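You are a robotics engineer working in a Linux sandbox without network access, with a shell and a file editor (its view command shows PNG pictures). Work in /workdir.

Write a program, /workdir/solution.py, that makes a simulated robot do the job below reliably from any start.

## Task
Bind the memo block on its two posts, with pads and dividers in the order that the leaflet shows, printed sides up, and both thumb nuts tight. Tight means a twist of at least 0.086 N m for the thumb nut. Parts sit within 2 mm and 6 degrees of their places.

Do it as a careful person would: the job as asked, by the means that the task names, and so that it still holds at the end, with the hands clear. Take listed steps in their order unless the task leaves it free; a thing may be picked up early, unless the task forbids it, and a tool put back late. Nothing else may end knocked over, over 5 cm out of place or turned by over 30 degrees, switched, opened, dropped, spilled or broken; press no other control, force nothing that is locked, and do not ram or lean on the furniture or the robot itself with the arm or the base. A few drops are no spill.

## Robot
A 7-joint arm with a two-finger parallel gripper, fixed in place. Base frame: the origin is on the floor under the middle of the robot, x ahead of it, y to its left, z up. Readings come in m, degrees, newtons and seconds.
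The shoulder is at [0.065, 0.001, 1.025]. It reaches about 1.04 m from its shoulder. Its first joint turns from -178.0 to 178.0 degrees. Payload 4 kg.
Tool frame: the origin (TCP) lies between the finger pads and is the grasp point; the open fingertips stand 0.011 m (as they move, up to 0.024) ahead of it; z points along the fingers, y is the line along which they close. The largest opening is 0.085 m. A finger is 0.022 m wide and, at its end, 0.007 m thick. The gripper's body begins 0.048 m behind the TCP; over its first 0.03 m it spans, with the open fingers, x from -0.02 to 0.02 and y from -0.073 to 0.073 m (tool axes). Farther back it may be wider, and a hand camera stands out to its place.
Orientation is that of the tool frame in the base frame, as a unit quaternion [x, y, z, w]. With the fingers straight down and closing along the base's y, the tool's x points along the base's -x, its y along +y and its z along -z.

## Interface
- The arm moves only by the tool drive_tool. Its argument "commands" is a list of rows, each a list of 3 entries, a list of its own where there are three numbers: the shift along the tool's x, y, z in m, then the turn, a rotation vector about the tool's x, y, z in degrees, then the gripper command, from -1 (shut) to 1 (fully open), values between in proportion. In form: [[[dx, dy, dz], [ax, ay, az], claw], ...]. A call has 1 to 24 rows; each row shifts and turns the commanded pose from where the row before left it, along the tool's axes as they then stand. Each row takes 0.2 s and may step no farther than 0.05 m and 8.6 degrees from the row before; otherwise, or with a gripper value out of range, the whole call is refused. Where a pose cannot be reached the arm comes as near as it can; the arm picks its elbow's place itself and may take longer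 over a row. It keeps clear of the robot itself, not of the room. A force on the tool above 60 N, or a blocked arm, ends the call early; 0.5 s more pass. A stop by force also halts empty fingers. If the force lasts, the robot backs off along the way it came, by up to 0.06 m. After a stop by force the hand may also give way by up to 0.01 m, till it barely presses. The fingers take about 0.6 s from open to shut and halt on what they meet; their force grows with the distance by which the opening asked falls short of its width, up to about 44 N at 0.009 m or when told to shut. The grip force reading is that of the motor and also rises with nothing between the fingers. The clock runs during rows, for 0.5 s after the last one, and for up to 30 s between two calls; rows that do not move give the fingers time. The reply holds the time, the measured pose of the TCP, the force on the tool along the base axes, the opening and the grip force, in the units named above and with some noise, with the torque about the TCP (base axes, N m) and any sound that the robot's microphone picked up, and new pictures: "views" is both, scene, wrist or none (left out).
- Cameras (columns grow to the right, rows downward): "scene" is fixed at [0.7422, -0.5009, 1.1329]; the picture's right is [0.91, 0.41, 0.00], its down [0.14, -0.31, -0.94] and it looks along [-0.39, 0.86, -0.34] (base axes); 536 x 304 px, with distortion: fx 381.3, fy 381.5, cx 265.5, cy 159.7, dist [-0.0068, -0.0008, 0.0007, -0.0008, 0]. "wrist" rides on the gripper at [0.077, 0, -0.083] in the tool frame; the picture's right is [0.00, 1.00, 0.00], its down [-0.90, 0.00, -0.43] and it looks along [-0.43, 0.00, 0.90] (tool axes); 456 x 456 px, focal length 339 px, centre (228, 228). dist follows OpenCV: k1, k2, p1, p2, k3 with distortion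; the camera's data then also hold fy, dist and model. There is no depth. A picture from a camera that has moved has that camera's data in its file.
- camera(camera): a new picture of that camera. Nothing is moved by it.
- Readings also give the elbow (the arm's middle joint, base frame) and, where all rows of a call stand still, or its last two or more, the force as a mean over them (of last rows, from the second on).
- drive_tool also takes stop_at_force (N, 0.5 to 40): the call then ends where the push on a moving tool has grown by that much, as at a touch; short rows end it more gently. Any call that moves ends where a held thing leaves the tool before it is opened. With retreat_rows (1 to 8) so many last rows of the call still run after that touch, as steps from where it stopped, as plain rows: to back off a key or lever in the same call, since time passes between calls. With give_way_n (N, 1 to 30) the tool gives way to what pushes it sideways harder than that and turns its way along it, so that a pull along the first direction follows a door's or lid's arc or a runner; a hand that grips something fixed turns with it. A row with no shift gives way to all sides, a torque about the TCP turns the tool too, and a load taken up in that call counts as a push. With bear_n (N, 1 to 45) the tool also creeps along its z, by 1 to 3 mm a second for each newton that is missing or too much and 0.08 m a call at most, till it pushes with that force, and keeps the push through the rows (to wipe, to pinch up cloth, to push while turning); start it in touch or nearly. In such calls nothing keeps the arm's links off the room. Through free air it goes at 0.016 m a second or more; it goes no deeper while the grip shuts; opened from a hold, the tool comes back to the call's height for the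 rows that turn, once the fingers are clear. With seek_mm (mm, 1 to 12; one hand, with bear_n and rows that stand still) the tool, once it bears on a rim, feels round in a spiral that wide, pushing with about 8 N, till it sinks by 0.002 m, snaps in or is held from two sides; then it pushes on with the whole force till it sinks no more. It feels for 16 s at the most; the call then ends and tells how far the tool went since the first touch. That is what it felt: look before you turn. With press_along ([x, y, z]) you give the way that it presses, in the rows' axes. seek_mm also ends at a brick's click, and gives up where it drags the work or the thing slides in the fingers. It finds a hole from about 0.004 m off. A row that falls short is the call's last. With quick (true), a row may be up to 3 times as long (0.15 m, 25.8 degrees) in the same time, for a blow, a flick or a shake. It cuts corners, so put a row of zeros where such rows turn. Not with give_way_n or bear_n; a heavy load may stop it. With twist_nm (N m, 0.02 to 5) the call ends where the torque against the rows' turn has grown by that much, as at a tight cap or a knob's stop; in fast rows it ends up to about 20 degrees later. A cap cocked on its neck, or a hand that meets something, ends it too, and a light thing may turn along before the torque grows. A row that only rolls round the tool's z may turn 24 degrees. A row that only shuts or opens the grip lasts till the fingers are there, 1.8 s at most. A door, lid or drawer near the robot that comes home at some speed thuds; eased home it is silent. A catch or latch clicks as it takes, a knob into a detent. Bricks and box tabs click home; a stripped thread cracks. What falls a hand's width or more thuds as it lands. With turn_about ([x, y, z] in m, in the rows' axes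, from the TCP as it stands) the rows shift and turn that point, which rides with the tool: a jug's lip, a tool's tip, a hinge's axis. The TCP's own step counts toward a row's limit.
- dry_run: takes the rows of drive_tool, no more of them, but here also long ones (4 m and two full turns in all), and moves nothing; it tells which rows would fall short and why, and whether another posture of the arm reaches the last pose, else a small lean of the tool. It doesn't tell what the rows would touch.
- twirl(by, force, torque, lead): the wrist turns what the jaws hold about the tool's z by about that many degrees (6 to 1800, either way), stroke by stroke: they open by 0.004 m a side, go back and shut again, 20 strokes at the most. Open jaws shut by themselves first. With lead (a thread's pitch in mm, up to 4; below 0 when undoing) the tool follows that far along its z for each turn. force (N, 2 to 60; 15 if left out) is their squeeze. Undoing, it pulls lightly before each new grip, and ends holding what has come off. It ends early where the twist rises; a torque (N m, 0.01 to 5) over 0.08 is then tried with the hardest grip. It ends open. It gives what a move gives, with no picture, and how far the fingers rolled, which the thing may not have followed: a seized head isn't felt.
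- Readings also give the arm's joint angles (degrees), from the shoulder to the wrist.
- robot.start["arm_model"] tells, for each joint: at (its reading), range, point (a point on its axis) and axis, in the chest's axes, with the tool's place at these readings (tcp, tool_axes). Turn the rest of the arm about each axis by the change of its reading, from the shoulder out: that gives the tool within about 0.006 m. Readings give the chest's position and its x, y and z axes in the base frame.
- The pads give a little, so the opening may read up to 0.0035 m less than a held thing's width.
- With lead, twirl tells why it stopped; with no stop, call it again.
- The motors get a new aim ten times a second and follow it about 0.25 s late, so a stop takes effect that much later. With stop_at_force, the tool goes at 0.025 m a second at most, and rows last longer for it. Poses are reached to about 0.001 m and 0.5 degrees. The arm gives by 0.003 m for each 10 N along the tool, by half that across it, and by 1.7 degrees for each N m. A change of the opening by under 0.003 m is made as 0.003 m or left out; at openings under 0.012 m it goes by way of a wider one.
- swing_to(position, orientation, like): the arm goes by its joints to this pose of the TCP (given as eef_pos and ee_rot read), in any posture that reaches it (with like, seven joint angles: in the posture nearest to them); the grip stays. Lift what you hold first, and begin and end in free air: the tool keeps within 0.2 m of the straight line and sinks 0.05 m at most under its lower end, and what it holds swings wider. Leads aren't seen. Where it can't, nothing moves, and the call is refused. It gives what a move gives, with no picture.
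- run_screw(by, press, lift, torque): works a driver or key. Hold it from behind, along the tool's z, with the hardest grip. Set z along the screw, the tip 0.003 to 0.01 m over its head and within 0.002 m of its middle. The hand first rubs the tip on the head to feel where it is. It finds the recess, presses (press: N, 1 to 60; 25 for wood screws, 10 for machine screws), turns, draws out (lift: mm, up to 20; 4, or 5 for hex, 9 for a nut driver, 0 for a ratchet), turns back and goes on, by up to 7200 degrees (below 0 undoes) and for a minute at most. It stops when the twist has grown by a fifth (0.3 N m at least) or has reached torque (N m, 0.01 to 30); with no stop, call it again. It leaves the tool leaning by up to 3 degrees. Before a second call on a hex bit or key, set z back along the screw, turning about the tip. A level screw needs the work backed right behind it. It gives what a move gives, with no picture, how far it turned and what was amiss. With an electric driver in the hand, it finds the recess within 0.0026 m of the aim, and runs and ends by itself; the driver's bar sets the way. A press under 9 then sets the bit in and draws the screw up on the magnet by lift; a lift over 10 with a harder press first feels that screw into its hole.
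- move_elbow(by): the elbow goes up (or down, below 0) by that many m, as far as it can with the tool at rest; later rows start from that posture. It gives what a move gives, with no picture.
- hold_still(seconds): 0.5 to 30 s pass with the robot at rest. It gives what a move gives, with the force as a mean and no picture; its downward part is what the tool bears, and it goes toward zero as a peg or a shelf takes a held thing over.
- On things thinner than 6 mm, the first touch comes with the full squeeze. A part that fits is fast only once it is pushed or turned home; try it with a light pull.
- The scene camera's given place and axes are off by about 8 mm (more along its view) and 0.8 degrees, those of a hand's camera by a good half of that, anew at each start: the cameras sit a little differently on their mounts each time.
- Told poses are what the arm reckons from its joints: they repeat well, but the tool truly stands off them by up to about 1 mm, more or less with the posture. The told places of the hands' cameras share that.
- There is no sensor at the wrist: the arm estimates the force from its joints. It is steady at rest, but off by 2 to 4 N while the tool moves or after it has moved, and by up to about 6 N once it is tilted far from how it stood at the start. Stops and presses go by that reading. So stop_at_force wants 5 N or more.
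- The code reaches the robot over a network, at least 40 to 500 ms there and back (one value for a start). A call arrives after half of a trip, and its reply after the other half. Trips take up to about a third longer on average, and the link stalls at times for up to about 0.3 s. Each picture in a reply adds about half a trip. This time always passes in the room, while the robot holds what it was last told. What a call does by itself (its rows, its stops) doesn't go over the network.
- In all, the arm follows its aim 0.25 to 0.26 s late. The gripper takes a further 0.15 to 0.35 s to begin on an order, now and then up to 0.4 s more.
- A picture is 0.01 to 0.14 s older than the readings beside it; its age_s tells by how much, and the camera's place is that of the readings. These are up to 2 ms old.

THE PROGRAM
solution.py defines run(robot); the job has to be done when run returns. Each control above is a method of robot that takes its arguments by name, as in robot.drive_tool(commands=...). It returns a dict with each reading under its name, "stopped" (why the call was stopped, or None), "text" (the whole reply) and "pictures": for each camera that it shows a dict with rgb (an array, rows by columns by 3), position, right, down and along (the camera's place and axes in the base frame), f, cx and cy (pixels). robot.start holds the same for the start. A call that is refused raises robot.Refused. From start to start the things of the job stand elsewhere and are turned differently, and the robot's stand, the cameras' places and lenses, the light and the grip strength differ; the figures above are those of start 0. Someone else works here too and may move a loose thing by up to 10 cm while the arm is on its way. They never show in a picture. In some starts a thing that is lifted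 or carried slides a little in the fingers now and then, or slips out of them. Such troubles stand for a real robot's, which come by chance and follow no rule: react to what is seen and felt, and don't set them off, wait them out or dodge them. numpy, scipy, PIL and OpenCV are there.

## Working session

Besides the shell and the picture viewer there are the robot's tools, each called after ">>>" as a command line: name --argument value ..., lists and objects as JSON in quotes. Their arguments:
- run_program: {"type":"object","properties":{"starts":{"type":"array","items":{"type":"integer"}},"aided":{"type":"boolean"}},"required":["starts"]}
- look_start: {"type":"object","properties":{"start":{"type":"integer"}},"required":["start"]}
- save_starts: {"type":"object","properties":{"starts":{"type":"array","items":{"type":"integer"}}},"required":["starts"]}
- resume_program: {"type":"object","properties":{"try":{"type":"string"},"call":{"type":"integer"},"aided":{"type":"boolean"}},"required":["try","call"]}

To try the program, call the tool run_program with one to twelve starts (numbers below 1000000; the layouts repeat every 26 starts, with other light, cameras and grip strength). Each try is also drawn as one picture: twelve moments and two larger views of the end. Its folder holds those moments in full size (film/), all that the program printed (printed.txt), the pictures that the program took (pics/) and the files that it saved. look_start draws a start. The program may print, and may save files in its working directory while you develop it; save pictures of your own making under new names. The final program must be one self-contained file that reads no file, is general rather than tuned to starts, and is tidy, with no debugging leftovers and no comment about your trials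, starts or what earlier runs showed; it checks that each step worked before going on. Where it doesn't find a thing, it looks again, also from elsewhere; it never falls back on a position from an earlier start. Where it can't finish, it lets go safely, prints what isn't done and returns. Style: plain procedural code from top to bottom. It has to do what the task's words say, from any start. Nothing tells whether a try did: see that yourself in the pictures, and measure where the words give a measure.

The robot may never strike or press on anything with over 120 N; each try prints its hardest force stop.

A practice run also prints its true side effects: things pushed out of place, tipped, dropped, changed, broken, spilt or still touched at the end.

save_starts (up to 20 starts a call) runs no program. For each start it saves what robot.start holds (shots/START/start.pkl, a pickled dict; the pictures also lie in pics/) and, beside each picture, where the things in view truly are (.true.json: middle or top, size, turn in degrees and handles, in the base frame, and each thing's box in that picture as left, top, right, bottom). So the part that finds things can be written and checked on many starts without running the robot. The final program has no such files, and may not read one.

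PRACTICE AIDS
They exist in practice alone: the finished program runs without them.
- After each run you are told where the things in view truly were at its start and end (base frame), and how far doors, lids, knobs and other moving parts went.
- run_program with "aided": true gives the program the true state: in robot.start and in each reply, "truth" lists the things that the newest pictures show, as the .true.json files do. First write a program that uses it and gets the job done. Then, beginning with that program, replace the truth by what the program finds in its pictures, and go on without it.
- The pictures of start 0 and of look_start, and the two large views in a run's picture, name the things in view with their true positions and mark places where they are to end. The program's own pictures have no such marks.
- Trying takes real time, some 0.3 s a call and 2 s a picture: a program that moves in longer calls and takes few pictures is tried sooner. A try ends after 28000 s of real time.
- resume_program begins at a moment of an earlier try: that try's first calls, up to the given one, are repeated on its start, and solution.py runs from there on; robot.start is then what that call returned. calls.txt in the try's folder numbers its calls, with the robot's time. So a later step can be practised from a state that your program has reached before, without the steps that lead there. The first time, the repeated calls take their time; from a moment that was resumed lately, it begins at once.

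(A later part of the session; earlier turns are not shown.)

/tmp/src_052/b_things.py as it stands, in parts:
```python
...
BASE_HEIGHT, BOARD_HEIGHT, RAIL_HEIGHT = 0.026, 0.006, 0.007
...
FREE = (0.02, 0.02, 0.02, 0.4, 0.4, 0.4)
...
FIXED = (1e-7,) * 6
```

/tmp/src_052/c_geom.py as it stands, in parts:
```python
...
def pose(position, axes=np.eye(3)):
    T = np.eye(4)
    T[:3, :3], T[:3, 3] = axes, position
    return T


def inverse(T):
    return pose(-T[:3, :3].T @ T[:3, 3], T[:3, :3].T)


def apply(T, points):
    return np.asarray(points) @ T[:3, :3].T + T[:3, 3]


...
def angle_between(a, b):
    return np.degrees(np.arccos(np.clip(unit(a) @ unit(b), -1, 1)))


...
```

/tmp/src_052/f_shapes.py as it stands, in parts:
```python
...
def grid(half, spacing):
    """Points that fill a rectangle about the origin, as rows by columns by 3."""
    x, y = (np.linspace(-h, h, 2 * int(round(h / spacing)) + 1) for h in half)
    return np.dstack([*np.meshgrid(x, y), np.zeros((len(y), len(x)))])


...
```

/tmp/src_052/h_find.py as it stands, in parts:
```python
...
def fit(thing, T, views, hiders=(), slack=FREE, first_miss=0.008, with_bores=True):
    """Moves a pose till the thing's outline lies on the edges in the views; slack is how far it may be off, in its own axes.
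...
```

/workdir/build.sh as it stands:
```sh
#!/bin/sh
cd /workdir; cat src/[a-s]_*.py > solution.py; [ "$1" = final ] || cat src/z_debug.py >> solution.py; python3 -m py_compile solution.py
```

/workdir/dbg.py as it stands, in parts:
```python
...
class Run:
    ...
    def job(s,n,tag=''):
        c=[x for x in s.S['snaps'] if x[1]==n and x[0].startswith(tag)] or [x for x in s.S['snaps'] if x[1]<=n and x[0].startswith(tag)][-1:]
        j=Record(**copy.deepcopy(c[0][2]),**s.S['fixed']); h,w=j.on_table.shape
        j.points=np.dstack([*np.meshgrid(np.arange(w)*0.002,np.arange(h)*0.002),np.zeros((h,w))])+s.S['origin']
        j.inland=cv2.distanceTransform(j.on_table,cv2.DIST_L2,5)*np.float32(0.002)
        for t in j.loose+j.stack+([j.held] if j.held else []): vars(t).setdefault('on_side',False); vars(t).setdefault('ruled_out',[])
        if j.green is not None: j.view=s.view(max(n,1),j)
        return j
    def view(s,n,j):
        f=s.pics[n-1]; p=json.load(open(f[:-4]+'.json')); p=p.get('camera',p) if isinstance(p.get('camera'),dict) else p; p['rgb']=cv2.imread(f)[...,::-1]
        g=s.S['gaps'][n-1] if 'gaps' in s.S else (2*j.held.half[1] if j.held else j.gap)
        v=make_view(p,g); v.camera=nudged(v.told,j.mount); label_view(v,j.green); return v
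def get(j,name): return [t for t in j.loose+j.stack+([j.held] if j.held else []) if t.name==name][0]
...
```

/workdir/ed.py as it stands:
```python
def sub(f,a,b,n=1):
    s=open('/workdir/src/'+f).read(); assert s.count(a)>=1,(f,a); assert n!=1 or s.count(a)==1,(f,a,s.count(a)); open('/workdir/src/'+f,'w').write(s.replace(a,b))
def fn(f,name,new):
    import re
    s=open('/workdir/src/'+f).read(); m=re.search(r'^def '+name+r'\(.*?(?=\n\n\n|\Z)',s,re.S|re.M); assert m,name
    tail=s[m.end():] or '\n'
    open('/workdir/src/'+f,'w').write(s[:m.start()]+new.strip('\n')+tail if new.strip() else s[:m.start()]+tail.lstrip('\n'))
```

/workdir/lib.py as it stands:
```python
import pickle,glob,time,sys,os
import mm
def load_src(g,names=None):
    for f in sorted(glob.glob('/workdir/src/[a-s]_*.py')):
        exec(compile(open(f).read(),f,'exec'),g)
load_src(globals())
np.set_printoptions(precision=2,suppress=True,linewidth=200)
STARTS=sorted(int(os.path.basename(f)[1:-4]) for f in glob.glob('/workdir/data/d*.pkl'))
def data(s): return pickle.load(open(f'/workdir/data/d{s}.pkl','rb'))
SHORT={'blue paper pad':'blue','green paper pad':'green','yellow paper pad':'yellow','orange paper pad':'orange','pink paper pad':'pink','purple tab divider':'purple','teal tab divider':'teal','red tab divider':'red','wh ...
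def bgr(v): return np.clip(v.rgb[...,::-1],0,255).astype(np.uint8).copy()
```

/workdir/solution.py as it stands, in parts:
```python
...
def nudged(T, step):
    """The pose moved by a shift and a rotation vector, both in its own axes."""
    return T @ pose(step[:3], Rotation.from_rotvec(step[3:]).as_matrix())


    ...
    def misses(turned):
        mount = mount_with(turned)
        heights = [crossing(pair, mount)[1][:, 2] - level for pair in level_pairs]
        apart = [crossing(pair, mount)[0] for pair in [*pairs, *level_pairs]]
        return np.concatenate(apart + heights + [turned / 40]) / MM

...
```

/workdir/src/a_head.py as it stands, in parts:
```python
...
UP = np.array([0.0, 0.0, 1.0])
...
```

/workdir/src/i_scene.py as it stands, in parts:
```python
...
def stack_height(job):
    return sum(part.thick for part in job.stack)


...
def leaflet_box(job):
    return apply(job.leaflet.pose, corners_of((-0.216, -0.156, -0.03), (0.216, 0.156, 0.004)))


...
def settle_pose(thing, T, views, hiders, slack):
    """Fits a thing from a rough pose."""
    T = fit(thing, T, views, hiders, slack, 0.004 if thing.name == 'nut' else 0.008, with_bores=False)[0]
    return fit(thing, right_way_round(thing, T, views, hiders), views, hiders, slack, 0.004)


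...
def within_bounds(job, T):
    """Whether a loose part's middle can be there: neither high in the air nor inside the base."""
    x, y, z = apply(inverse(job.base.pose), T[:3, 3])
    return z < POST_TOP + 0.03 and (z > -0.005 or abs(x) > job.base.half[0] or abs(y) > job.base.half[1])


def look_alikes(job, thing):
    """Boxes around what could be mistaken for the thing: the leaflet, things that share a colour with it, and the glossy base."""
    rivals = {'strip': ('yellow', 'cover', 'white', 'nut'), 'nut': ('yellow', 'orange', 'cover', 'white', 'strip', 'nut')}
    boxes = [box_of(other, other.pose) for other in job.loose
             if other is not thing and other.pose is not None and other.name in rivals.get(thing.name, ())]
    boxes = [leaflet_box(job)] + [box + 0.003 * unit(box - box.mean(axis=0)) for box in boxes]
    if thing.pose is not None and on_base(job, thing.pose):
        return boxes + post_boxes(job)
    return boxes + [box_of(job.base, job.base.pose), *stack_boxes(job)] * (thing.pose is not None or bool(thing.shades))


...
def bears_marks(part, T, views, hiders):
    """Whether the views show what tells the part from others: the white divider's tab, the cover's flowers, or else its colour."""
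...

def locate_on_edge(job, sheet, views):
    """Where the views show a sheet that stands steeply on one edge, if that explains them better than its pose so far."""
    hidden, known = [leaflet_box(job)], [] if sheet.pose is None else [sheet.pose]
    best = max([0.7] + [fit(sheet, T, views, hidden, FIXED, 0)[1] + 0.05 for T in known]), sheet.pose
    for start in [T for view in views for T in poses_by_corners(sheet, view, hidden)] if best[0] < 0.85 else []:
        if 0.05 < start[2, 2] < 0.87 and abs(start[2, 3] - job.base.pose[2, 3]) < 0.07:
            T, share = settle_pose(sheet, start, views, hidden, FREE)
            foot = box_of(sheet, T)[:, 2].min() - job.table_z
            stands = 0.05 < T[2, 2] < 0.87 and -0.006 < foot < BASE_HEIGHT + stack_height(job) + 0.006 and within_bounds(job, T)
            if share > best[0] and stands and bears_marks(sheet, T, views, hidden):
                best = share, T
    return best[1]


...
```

```bash
cd /workdir && python3 - <<'P'
from ed import *
fn('i_scene.py','locate_on_edge','''def locate_on_edge(job, sheet, views):
    """Where the views show a sheet that leans steeply against the base or its posts, if that explains them better than its pose so far."""
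    hidden, known = [leaflet_box(job)], [] if sheet.pose is None else [sheet.pose]
    best = max([0.7] + [fit(sheet, T, views, hidden, FIXED, 0)[1] + 0.05 for T in known]), sheet.pose
    for start in [T for view in views for T in poses_by_corners(sheet, view, hidden)] if best[0] < 0.85 else []:
        if 0.05 < start[2, 2] < 0.87 and np.linalg.norm((start - job.base.pose)[:3, 3]) < 0.15:
            T, share = settle_pose(sheet, start, views, hidden, FREE)
            if share > best[0] and leans_on_base(job, sheet, T) and bears_marks(sheet, T, views, hidden):
                best = share, T
    return best[1]
''')
sub('i_scene.py','''def look_alikes(job, thing):''','''def leans_on_base(job, sheet, T):
    """Whether a sheet can stand steeply in this pose: close to the base, with its foot on the table or on the block."""
    face = apply(inverse(job.base.pose) @ T, grid(sheet.half, 0.004).reshape(-1, 3))
    beyond, foot = (abs(face[:, :2]) - job.base.half).max(axis=1), face[:, 2].min()
    ground = stack_height(job) if beyond.min() < 0 else BOARD_HEIGHT - BASE_HEIGHT
    return 0.05 < T[2, 2] < 0.87 and beyond.min() < 0.008 and -BASE_HEIGHT - 0.006 < foot < ground + 0.006 and within_bounds(job, T)


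def look_alikes(job, thing):''')
P
./build.sh; OMP_NUM_THREADS=1 python3 -m tmp.edge 'runs/0[45][903]*' 2>&1 | tail -30
```

```text
('049_start163', [15], 'blue', True, array([0.49, 0.45, 0.79]), 62, (array([0.49, 0.44, 0.76]), 41))
('049_start163', [15], 'blue', False, array([0.49, 0.45, 0.79]), 62, (array([0.49, 0.44, 0.76]), 41))
('050_start177', [76], 'orange', False, array([0.42, 0.39, 0.8 ]), 31, (array([0.42, 0.39, 0.8 ]), 31))
557 27.656530141830444
```

```bash
cd /workdir && ls runs | tail -20; grep -n "" runs/052_start190/calls.txt | sed -n 75,100p; ls runs/052_start190/pics | sed -n 1,40p
```

```text
050_start179
050_start180
050_start181
050_start182
050_start183
050_start184
051_start174
052_start185
052_start186
052_start187
052_start188
052_start189
052_start190
052_start191
052_start192
052_start193
052_start194
052_start195
052_start196
053_start190
75:75 156.9 s drive_tool
76:76 157.6 s drive_tool
77:77 165.5 s drive_tool
78:78 166.2 s drive_tool
79:79 174.4 s drive_tool
80:80 175.2 s drive_tool
81:81 183.8 s drive_tool
82:82 184.6 s drive_tool
83:83 192.9 s drive_tool
84:84 193.6 s drive_tool
85:85 201.2 s drive_tool
86:86 202.0 s drive_tool
87:87 210.1 s drive_tool
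88:88 210.9 s drive_tool
89:89 219.4 s drive_tool
90:90 220.2 s drive_tool
91:91 228.5 s drive_tool
92:92 229.2 s drive_tool
93:93 237.1 s drive_tool
94:94 237.9 s drive_tool
95:95 245.6 s drive_tool
96:96 246.3 s drive_tool
97:97 254.4 s drive_tool
98:98 255.2 s drive_tool
99:99 263.5 s drive_tool
100:100 264.2 s drive_tool
000_scene.json
000_scene.png
000_wrist.json
000_wrist.png
005_wrist.json
005_wrist.png
007_wrist.json
007_wrist.png
010_wrist.json
010_wrist.png
012_wrist.json
012_wrist.png
014_wrist.json
014_wrist.png
017_wrist.json
017_wrist.png
022_wrist.json
022_wrist.png
024_wrist.json
024_wrist.png
027_wrist.json
027_wrist.png
036_wrist.json
036_wrist.png
039_wrist.json
039_wrist.png
053_wrist.json
053_wrist.png
059_wrist.json
059_wrist.png
062_wrist.json
062_wrist.png
065_wrist.json
065_wrist.png
075_wrist.json
075_wrist.png
080_wrist.json
080_wrist.png
086_wrist.json
086_wrist.png
```

```bash
cd /workdir && cat runs/053_start190/log.txt | head -60; ls runs/053_start190 runs/053_start190/pics; ls runs/052_start190/pics | tail -n +40 | head -20; cat runs/052_start190/printed.txt
```

```text
    0 v0   take_stock 0
    1 v0    swing (90.2 453.6 1106.7 y86.2 t40.0)
    8 v0    swing -> None 
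   20 v5    ODD [47.7, -9.2, 1.5, 136.6, -1.1, -11.6, 1.3] bend -12 roll 0
   21 v6    swing (348.1 300.3 1115.4 y46.2 t20.0)
   26 v6    swing -> None 
   26 v6    find_base [   ] -> True (477.6 354.4 766.0 y-143.2 t0.0)
   45 v9    find_base [] -> True (477.6 356.3 766.0 y-143.3 t0.0)
   45 v9    find_base [] -> True (478.2 356.4 766.0 y-143.3 t0.0)
   45 v9    find_base [] -> True (478.4 355.7 766.0 y-142.7 t0.0)
   53 v9    feel  -> 8.30m touch z792.3
   54 v9    find_base [  ] -> True (478.0 356.3 766.3 y-143.3 t0.0)
   54 v9    calibrate_at_base [   ] -> True mount [1.92 1.04 7.57] [-0.54  0.03  0.37] table 740.3 base (478.0 356.3 766.3 y-143.3 t0.0)
   54 v9    may_be cover -> False (781.7 149.4 755.2 y-44.3 t0.3)
   54 v9   take_stock -> True 
   54 v9   pick_up blue True
   68 v10   best_grasp blue -> plan(spin180 lean14 shift0 depth4.9 cost0.8 roll-22 direct) (207.7 691.8 756.2 y-124.7 t10.5)
   73 v11   best_grasp blue -> plan(spin180 lean14 shift0 depth4.8 cost0.8 roll-22 direct) (207.6 692.1 756.2 y-124.6 t10.7)
   84 v11   feel  -> 0.15m  z773.8
   88 v12   refit_held  -> 1.24m (-5.7 0.1 17.8 y-179.9 t14.5) gap51.8 F18
   88 v12  pick_up -> True gap51.8 F18
   88 v12  thread_on
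   88 v12   hover_over_posts
   88 v12    sighting_pose (479.9 355.3 835.5 y36.7 t14.5) -> (412.0 379.5 855.5 y36.7 t14.5) [ 40. -60.  20.]
   98 v13    refit_held  -> 0.00m (-5.7 0.1 17.8 y-179.9 t14.5) gap51.8 F18
   98 v13    refit_base  -> True (477.5 356.4 766.3 y-143.4 t0.0)
  100 v14    refit_held  -> 0.00m (-5.7 0.1 17.8 y-179.9 t14.5) gap51.8 F18
  100 v14   hover_over_posts -> (479.5 355.4 835.5 y36.6 t14.5) 
  111 v14   ease_down (479.5 355.4 835.5 y36.6 t14.5) -> 10.21m of 10.5 miss [-0.   -0.21 -0.03 -0.17] F[-0.5, 1.4, 1.3]
  112 v15   refit_held  -> 0.00m (-5.7 0.1 17.8 y-179.9 t14.5) gap51.8 F18
  119 v16   is_seated blue -> [True True] (478.2 354.4 770.3 y-143.5 t0.0) base (477.2 355.8 766.3 y-143.2 t0.0)
  119 v16  thread_on -> True 
runs/053_start190:
calls.txt
film
film.png
log.txt
pics
printed.txt
snaps.pkl
solution.py

runs/053_start190/pics:
000_scene.json
000_scene.png
000_wrist.json
000_wrist.png
005_wrist.json
005_wrist.png
007_wrist.json
007_wrist.png
010_wrist.json
010_wrist.png
012_wrist.json
012_wrist.png
014_wrist.json
014_wrist.png
017_wrist.json
017_wrist.png
022_wrist.json
022_wrist.png
024_wrist.json
024_wrist.png
027_wrist.json
027_wrist.png
035_wrist.json
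035_wrist.png
039_wrist.json
039_wrist.png
055_wrist.json
055_wrist.png
061_wrist.json
061_wrist.png
064_wrist.json
064_wrist.png
081_wrist.json
081_wrist.png
087_wrist.json
087_wrist.png
086_wrist.png
088_wrist.json
088_wrist.png
091_wrist.json
091_wrist.png
094_wrist.json
094_wrist.png
097_wrist.json
097_wrist.png
100_wrist.json
100_wrist.png
103_wrist.json
103_wrist.png
106_wrist.json
106_wrist.png
108_wrist.json
108_wrist.png
111_wrist.json
111_wrist.png
114_wrist.json
Lost from the fingers, to be picked up again: blue
Lost from the fingers, to be picked up again: blue
Not done: blue, purple, green, teal, yellow, red, orange, white, pink, cover, strip, nut, nut
```

```bash
cd /workdir && cat > tmp/extra190.py <<'P'

def before(job):
    t=[t for t in job.loose if t.name=='blue'][0]; t.pose=None; t.last_seen=job.base.pose[:3,3].copy()
P
python3 - <<'P'
from dbg import *
r=Run('053_start190'); j=r.job(9,'pick_up')
r.pics=sorted(glob.glob('runs/052_start190/pics/*_wrist.png'))[1:]
r.S.pop('gaps',None)
b=get(j,'blue')
for n in range(15,24):
    j.gap=0.062
    v=r.view(n,j); b.pose=None
    T=locate_on_edge(j,b,[v]); print(r.pics[n-1][-14:],None if T is None else (T[:3,3].round(3),round(angle_between(T[:3,2],UP))))
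P
python3 resume.py 053_start190 9 pick_up 2 tmp/extra190.py
```

```text
/065_wrist.png None
/075_wrist.png None
/080_wrist.png None
/086_wrist.png (array([0.48, 0.36, 0.79]), 64)
/088_wrist.png (array([0.48, 0.36, 0.79]), 63)
/091_wrist.png (array([0.48, 0.36, 0.79]), 63)
/094_wrist.png (array([0.48, 0.36, 0.79]), 63)
/097_wrist.png (array([0.48, 0.36, 0.79]), 63)
/100_wrist.png (array([0.48, 0.36, 0.79]), 63)
053_start190 call ['21', '44.7', 's', 'drive_tool']
```

>>> resume_program --try "052_start190" --call 86

```text
start 190: the program ran to its end; ended at 407 s after 141 calls; force stops 0; side effects: none; picture: runs/054_start190/film.png
truly, at the start (base frame, m): memo block base middle [0.477, 0.356, 0.773], turned -143.0 degrees; blue paper pad middle [0.207, 0.692, 0.754], turned -125.0 degrees; purple tab divider middle [0.672, 0.253, 0.754], turned -44.0 degrees; green paper pad middle [0.161, 0.531, 0.754], turned 132.0 degrees; teal tab divider middle [0.366, 0.586, 0.754], turned -39.0 degrees; yellow paper pad middle [0.621, 0.231, 0.756], turned -6.0 degrees; red tab divider middle [0.25, 0.444, 0.754], turned -40.0 degrees; orange paper pad middle [0.324, 0.653, 0.756], turned 22.0 degrees; white tab divider middle [0.779, 0.148, 0.754], turned -44.0 degrees; pink paper pad middle [0.297, 0.376, 0.75], turned -140.0 degrees; floral memo cover middle [0.733, -0.011, 0.749], turned 97.0 degrees; brass binding strip middle [0.653, 0.019, 0.754], turned -44.0 degrees; thumb nut middle [0.578, 0.428, 0.746], turned -7.0 degrees; thumb nut middle [0.929, 0.237, 0.746], turned 95.0 degrees; pad board middle [0.253, 0.566, 0.746], turned -39.0 degrees
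truly, at the end (base frame, m): memo block base middle [0.478, 0.355, 0.773], turned -142.0 degrees; blue paper pad middle [0.48, 0.353, 0.768], turned -142.0 degrees; purple tab divider middle [0.477, 0.357, 0.771], turned -143.0 degrees; green paper pad middle [0.161, 0.531, 0.754], turned 132.0 degrees; teal tab divider middle [0.366, 0.586, 0.754], turned -39.0 degrees; yellow paper pad middle [0.61, 0.188, 0.755], turned -44.0 degrees; red tab divider middle [0.25, 0.444, 0.754], turned -40.0 degrees; orange paper pad middle [0.324, 0.653, 0.756], turned 23.0 degrees; white tab divider middle [0.779, 0.148, 0.754], turned -44.0 degrees; pink paper pad middle [0.297, 0.376, 0.75], turned -140.0 degrees; floral memo cover middle [0.733, -0.011, 0.749], turned 97.0 degrees; brass binding strip middle [0.653, 0.019, 0.754], turned -44.0 degrees; thumb nut middle [0.578, 0.428, 0.746], turned -7.0 degrees; thumb nut middle [0.929, 0.237, 0.746], turned 95.0 degrees
Lost from the fingers, to be picked up again: blue
stack 2 nuts 0 views 26 cpu 30
```

```bash
cd /workdir && cut -c1-200 runs/054_start190/log.txt | head -70
```

```text
  204 v1   unearth blue
  204 v1    look_for blue
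  207 v2    look_for -> True 
  207 v2   unearth -> True 
  207 v2   pick_up blue True
  211 v3    best_grasp blue -> plan(skew spin180 lean14 shift0 depth1.1 cost13.0 roll-17 INDIRECT) (478.1 358.3 791.1 y-154.3 t63.4)
  218 v4    best_grasp blue -> plan(skew spin180 lean14 shift0 depth1.3 cost12.8 roll-17 INDIRECT) (478.1 358.5 791.3 y-154.3 t63.3)
  226 v4    feel  -> -0.25m  z789.1
  228 v4    set_down
  230 v4    set_down -> None 
  230 v4   pick_up -> False gap62.3 F0
  230 v4   unearth blue
  230 v4    look_for blue
  233 v5    look_for -> True 
  233 v5   unearth -> True 
  233 v5   pick_up blue True
  237 v6    best_grasp blue -> plan(skew spin180 lean14 shift-20 depth0.5 cost14.2 roll-16 INDIRECT) (478.0 358.5 790.6 y-154.3 t63.3)
  237 v6    slide_free blue
  237 v6     plan_slide blue ->  (547.4 398.5 810.6 y-64.3 t0.0)[-54.08 -25.99   0.  ]True
  247 v6     feel  -> -0.40m  z810.6
  251 v6     feel  -> 0.78m  z810.9
  252 v6    slide_free -> True 
  252 v6   pick_up -> False gap13.0 F0
  252 v6   pick_up blue True
  255 v7    best_grasp blue -> plan(spin180 lean30 shift48 depth3.1 cost8.2 roll-44 INDIRECT) (457.1 344.3 785.5 y-162.2 t41.5)
  261 v8    best_grasp blue -> plan(spin180 lean14 shift48 depth1.8 cost4.6 roll-44 direct) (457.3 344.1 786.5 y-162.4 t41.1)
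  269 v8    feel  -> -0.15m  z802.2
  273 v9    refit_held  -> 0.37m (41.2 -0.1 31.6 y179.8 t13.7) gap51.8 F17
  273 v9   pick_up -> True gap51.8 F17
  273 v9   thread_on
  273 v9    hover_over_posts
  273 v9     sighting_pose (440.9 326.4 837.7 y36.6 t13.7) -> (485.5 266.2 841.7 y36.6 t13.7) [ 0. 75.  4.]
  277 v10    refit_held  -> 0.00m (41.2 -0.1 31.6 y179.8 t13.7) gap51.8 F18
  277 v10    refit_base  -> True (477.7 355.9 766.3 y-143.3 t0.0)
  280 v11    refit_held  -> 0.00m (41.2 -0.1 31.6 y179.8 t13.7) gap51.8 F18
  280 v11   hover_over_posts -> (440.7 326.0 837.7 y36.6 t13.7) 
  298 v11   ease_down (440.7 326.0 837.7 y36.6 t13.7) -> 10.27m of 10.5 miss [ 0.4  -0.43  0.08 -0.  ] F[-1.0, 0.4, 0.9]
  299 v12   refit_held  -> 0.00m (41.2 -0.1 31.6 y179.8 t13.7) gap51.8 F17
  301 v12   SHORT stopped in row 5: the held thing left the tool; the commanded pose is now the measured one want (441.2 325.8 792.1 y36.9 t13.7) at (440.1 327.0 812.2 y37.0 t14.0) [34.5, 36.1, -10.4,
  305 v13   is_seated blue -> [True False] (478.9 352.8 799.3 y-142.1 t12.1) base (478.1 355.1 766.3 y-142.5 t0.0)
  305 v13   press_down blue
  314 v13    feel  -> 4.00m  z794.6
  315 v13   press_down -> True 
  318 v14   is_seated blue -> [True True] (480.6 353.1 770.3 y-142.0 t0.0) base (478.8 354.9 766.3 y-142.1 t0.0)
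  318 v14  thread_on -> True 
  318 v14  pick_up purple True
  324 v15   lying_on purple -> [yellow] 
  324 v15   pick_up yellow False 1
  327 v16    best_grasp yellow -> plan(spin0 lean14 shift-4 depth4.8 cost0.9 roll-33 INDIRECT) (622.1 230.8 757.3 y-6.3 t0.0)
  333 v17    best_grasp yellow -> plan(spin0 lean14 shift0 depth5.5 cost0.8 roll-33 INDIRECT) (621.3 231.3 759.4 y-6.5 t2.4)
  340 v17    feel  -> 0.18m  z776.8
  344 v18    refit_held  -> 1.97m (-5.1 0.1 18.1 y-0.1 t14.9) gap51.8 F18
  344 v18   pick_up -> True gap51.8 F18
  344 v18   set_down
  344 v18    best_grasp yellow -> plan(spin180 lean14 shift0 depth5.5 cost1.1 roll123 direct) (609.8 188.1 757.3 y-44.4 t0.0)
  344 v18    parking_pose yellow -> (610.0 188.0 776.1 y-44.5 t14.9) 
  348 v19    refit_held  -> 0.00m (-5.1 0.1 18.1 y-0.1 t14.9) gap51.8 F18
  350 v19    feel  -> 5.86m touch z776.2
  353 v19   set_down -> None 
  353 v19  pick_up -> False gap61.9 F0
  353 v19  pick_up purple True
  356 v20   best_grasp purple -> plan(spin180 lean14 shift0 depth5.5 cost1.1 roll118 direct) (674.5 256.2 755.3 y-44.5 t0.0)
  363 v21   best_grasp purple -> plan(spin180 lean14 shift0 depth5.5 cost1.1 roll119 direct) (674.9 255.8 755.3 y-44.5 t0.0)
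  374 v21   feel  -> -0.31m  z772.2
  378 v22   refit_held  -> 1.28m (-5.3 0.0 16.6 y179.6 t14.3) gap51.8 F18
  378 v22  pick_up -> True gap51.8 F18
  378 v22  thread_on
  378 v22   hover_over_posts
  378 v22    sighting_pose (480.8 353.9 832.2 y37.4 t14.3) -> (503.8 258.2 836.2 y37.4 t14.3) [41. 90.  4.]
  384 v23    refit_held  -> 0.00m (-5.3 0.0 16.6 y179.6 t14.3) gap51.8 F18
```

View /workdir/runs/054_start190/film.png

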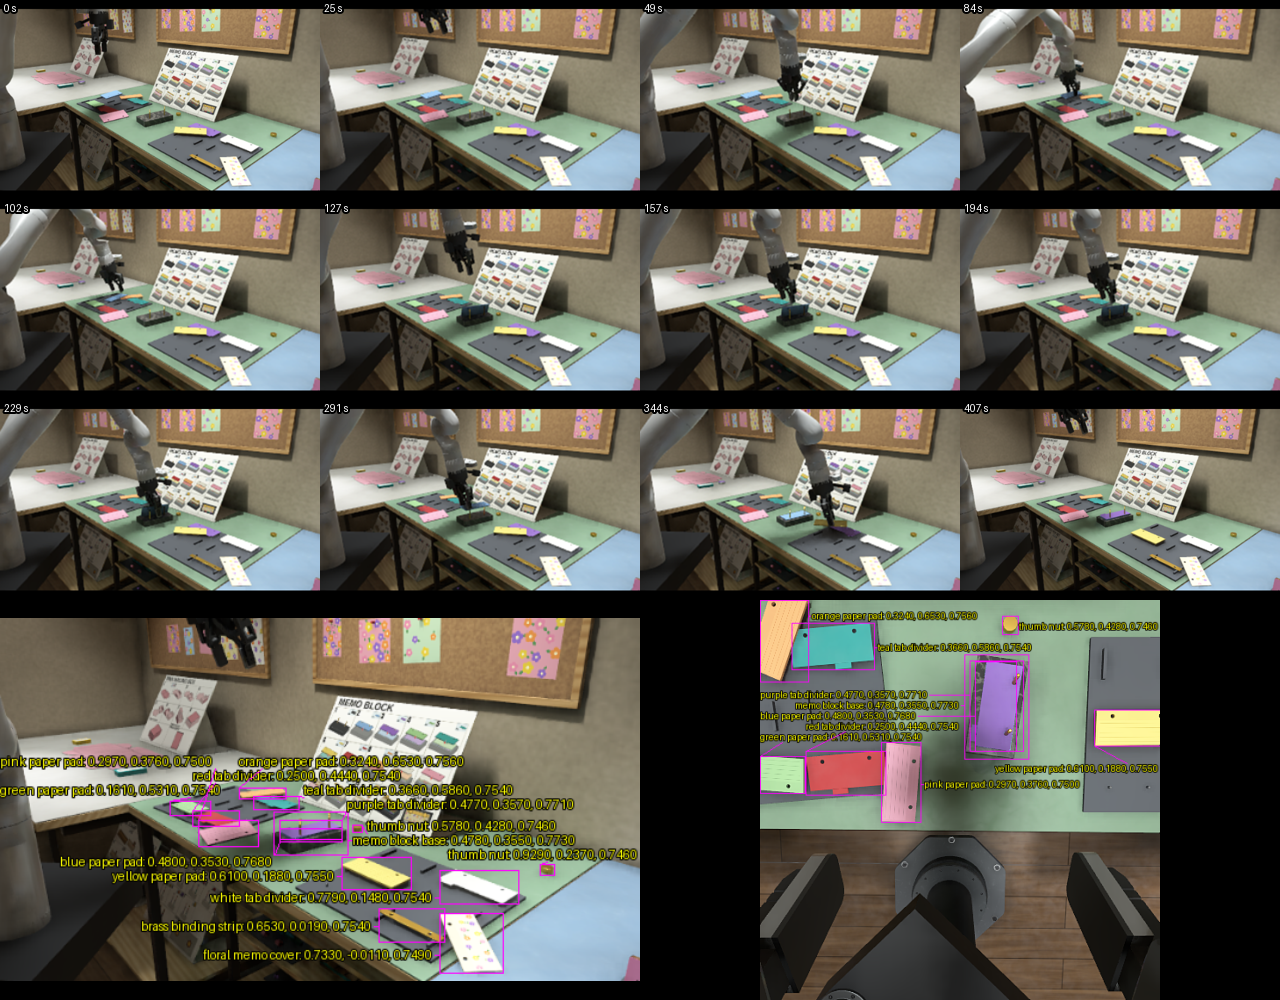

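```bash
cd /workdir && ./build.sh final && awk 'length>138{print FILENAME": "FNR": "length}' solution.py; python3 - <<'P'
import ast,re
s=open('solution.py').read(); t=ast.parse(s)
names=[n.name for n in t.body if isinstance(n,ast.FunctionDef)]
for n in t.body:
    if isinstance(n,ast.Assign):
        for tg in n.targets:
            names+= [e.id for e in ast.walk(tg) if isinstance(e,ast.Name)]
print([n for n in names if len(re.findall(r'\b'+n+r'\b',s))<2], len(s.splitlines()))
for f in t.body:
    if isinstance(f,ast.FunctionDef):
        st={e.id for e in ast.walk(f) if isinstance(e,ast.Name) and isinstance(e.ctx,ast.Store)}|{a.arg for a in f.args.args}
        ld={e.id for e in ast.walk(f) if isinstance(e,ast.Name) and isinstance(e.ctx,ast.Load)}
        if st-ld-{'_'}: print(f.name,st-ld)
P
grep -n "open(\|truth\|pickle\|start[0-9]" solution.py
```

```text
solution.py: 623: 141
solution.py: 1035: 139
[] 2063
mosaic {'total'}
```

```bash
cd /workdir && python3 - <<'P'
from ed import *
sub('h_find.py',"""            poses += [nudged(view.camera, np.r_[shift, turned].ravel()) for turned, shift, miss in zip(turns, shifts, misses) if miss < 0.03]""",
"""            steps = np.concatenate([shifts, turns], axis=1)[..., 0]
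            poses += [nudged(view.camera, step) for step, miss in zip(steps, misses) if miss < 0.03]""")
sub('i_scene.py','''"""Where the views show a sheet that leans steeply against the base or its posts, if that explains them better than its pose so far."""''',
'''"""Where the views show a sheet leaning steeply on the base or its posts, if that explains them better than its pose so far."""''')
P
./build.sh final; awk 'length>138{print FILENAME": "FNR": "length}' solution.py; sed -n 1,16p src/h_find.py
python3 - <<'P'
import cv2,numpy as np
c=np.array([(-1,-1,0),(1,-1,0),(1,1,0),(-1,1,0)])*[0.06,0.025,0]
for s in (np.zeros((4,2)), np.array([(0,0),(1,0),(2,0),(3,0.)])*0.1, np.array([(0,0),(1,0),(1,1),(0,1.)])*0.1, np.array([(0,0),(1,0),(1,0),(0,1.)])*0.1):
    try:
        r=cv2.solvePnPGeneric(c,s,np.eye(3),None,flags=cv2.SOLVEPNP_IPPE); print(r[0],len(r[1]),r[3], r[1])
    except Exception as e: print('EXC',e)
P
```

```text
# ---------------------------------------------------------------- finding things in pictures

def mosaic(views, points, layers, hiders=()):
    """What the views show at these points: the mean of each layer (a picture made from a view), and where any view reaches."""
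    sums, weights = np.zeros((len(layers), *points.shape[:2]), np.float32), np.zeros(points.shape[:2], np.float32)
    for view in views:
        pixels = project(view, points)
        weight = sample(clear_of(view, hiders), pixels)
        for total, layer in zip(sums, layers):
            total += weight * sample(layer(view), pixels)
        weights += weight
    return (*(sums / np.maximum(weights, 1e-3)), weights > 0.5)


2 2 [[nan]
 [nan]] (array([[nan],
       [nan],
       [nan]]), array([[nan],
       [nan],
       [nan]]))
2 2 [[1.3797412]
 [6.0479062]] (array([[ 0.        ],
       [-2.52719227],
       [ 2.84806076]]), array([[-1.57079633e+00],
       [ 1.94040954e-16],
       [ 1.74393425e-16]]))
2 2 [[0.00381968]
 [0.00400516]] (array([[-0.04243482],
       [-1.09083915],
       [ 0.02875116]]), array([[-0.04631988],
       [ 1.19070959],
       [-0.02811499]]))
0 0 None ()
```

```bash
cd /workdir && python3 - <<'P'
from ed import *
sub('h_find.py',"""            _, turns, shifts, misses = cv2.solvePnPGeneric(corners, sights, np.eye(3), None, flags=cv2.SOLVEPNP_IPPE)
            steps = np.concatenate([shifts, turns], axis=1)[..., 0]
            poses += [nudged(view.camera, step) for step, miss in zip(steps, misses) if miss < 0.03]""",
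"""            count, turns, shifts, misses = cv2.solvePnPGeneric(corners, sights, np.eye(3), None, flags=cv2.SOLVEPNP_IPPE)
            poses += [nudged(view.camera, np.r_[shifts[k], turns[k]].ravel()) for k in range(count) if misses[k] < 0.03]""")
P
./build.sh
python3 - <<'P'
from dbg import *
r=Run('053_start190'); j=r.job(9,'pick_up')
r.pics=sorted(glob.glob('runs/052_start190/pics/*_wrist.png'))[1:]
r.S.pop('gaps',None)
b=get(j,'blue')
for n in range(17,21):
    j.gap=0.062
    v=r.view(n,j); b.pose=None
    T=locate_on_edge(j,b,[v]); print(r.pics[n-1][-14:],None if T is None else (T[:3,3].round(3),round(angle_between(T[:3,2],UP))))
P
./build.sh final; awk 'length>138{print FILENAME": "FNR": "length}' solution.py; cp solution.py /tmp/final_055.py; rm -rf /tmp/src_055; cp -r src /tmp/src_055
```

```text
/080_wrist.png None
/086_wrist.png (array([0.48, 0.36, 0.79]), 64)
/088_wrist.png (array([0.48, 0.36, 0.79]), 63)
/091_wrist.png (array([0.48, 0.36, 0.79]), 63)
```

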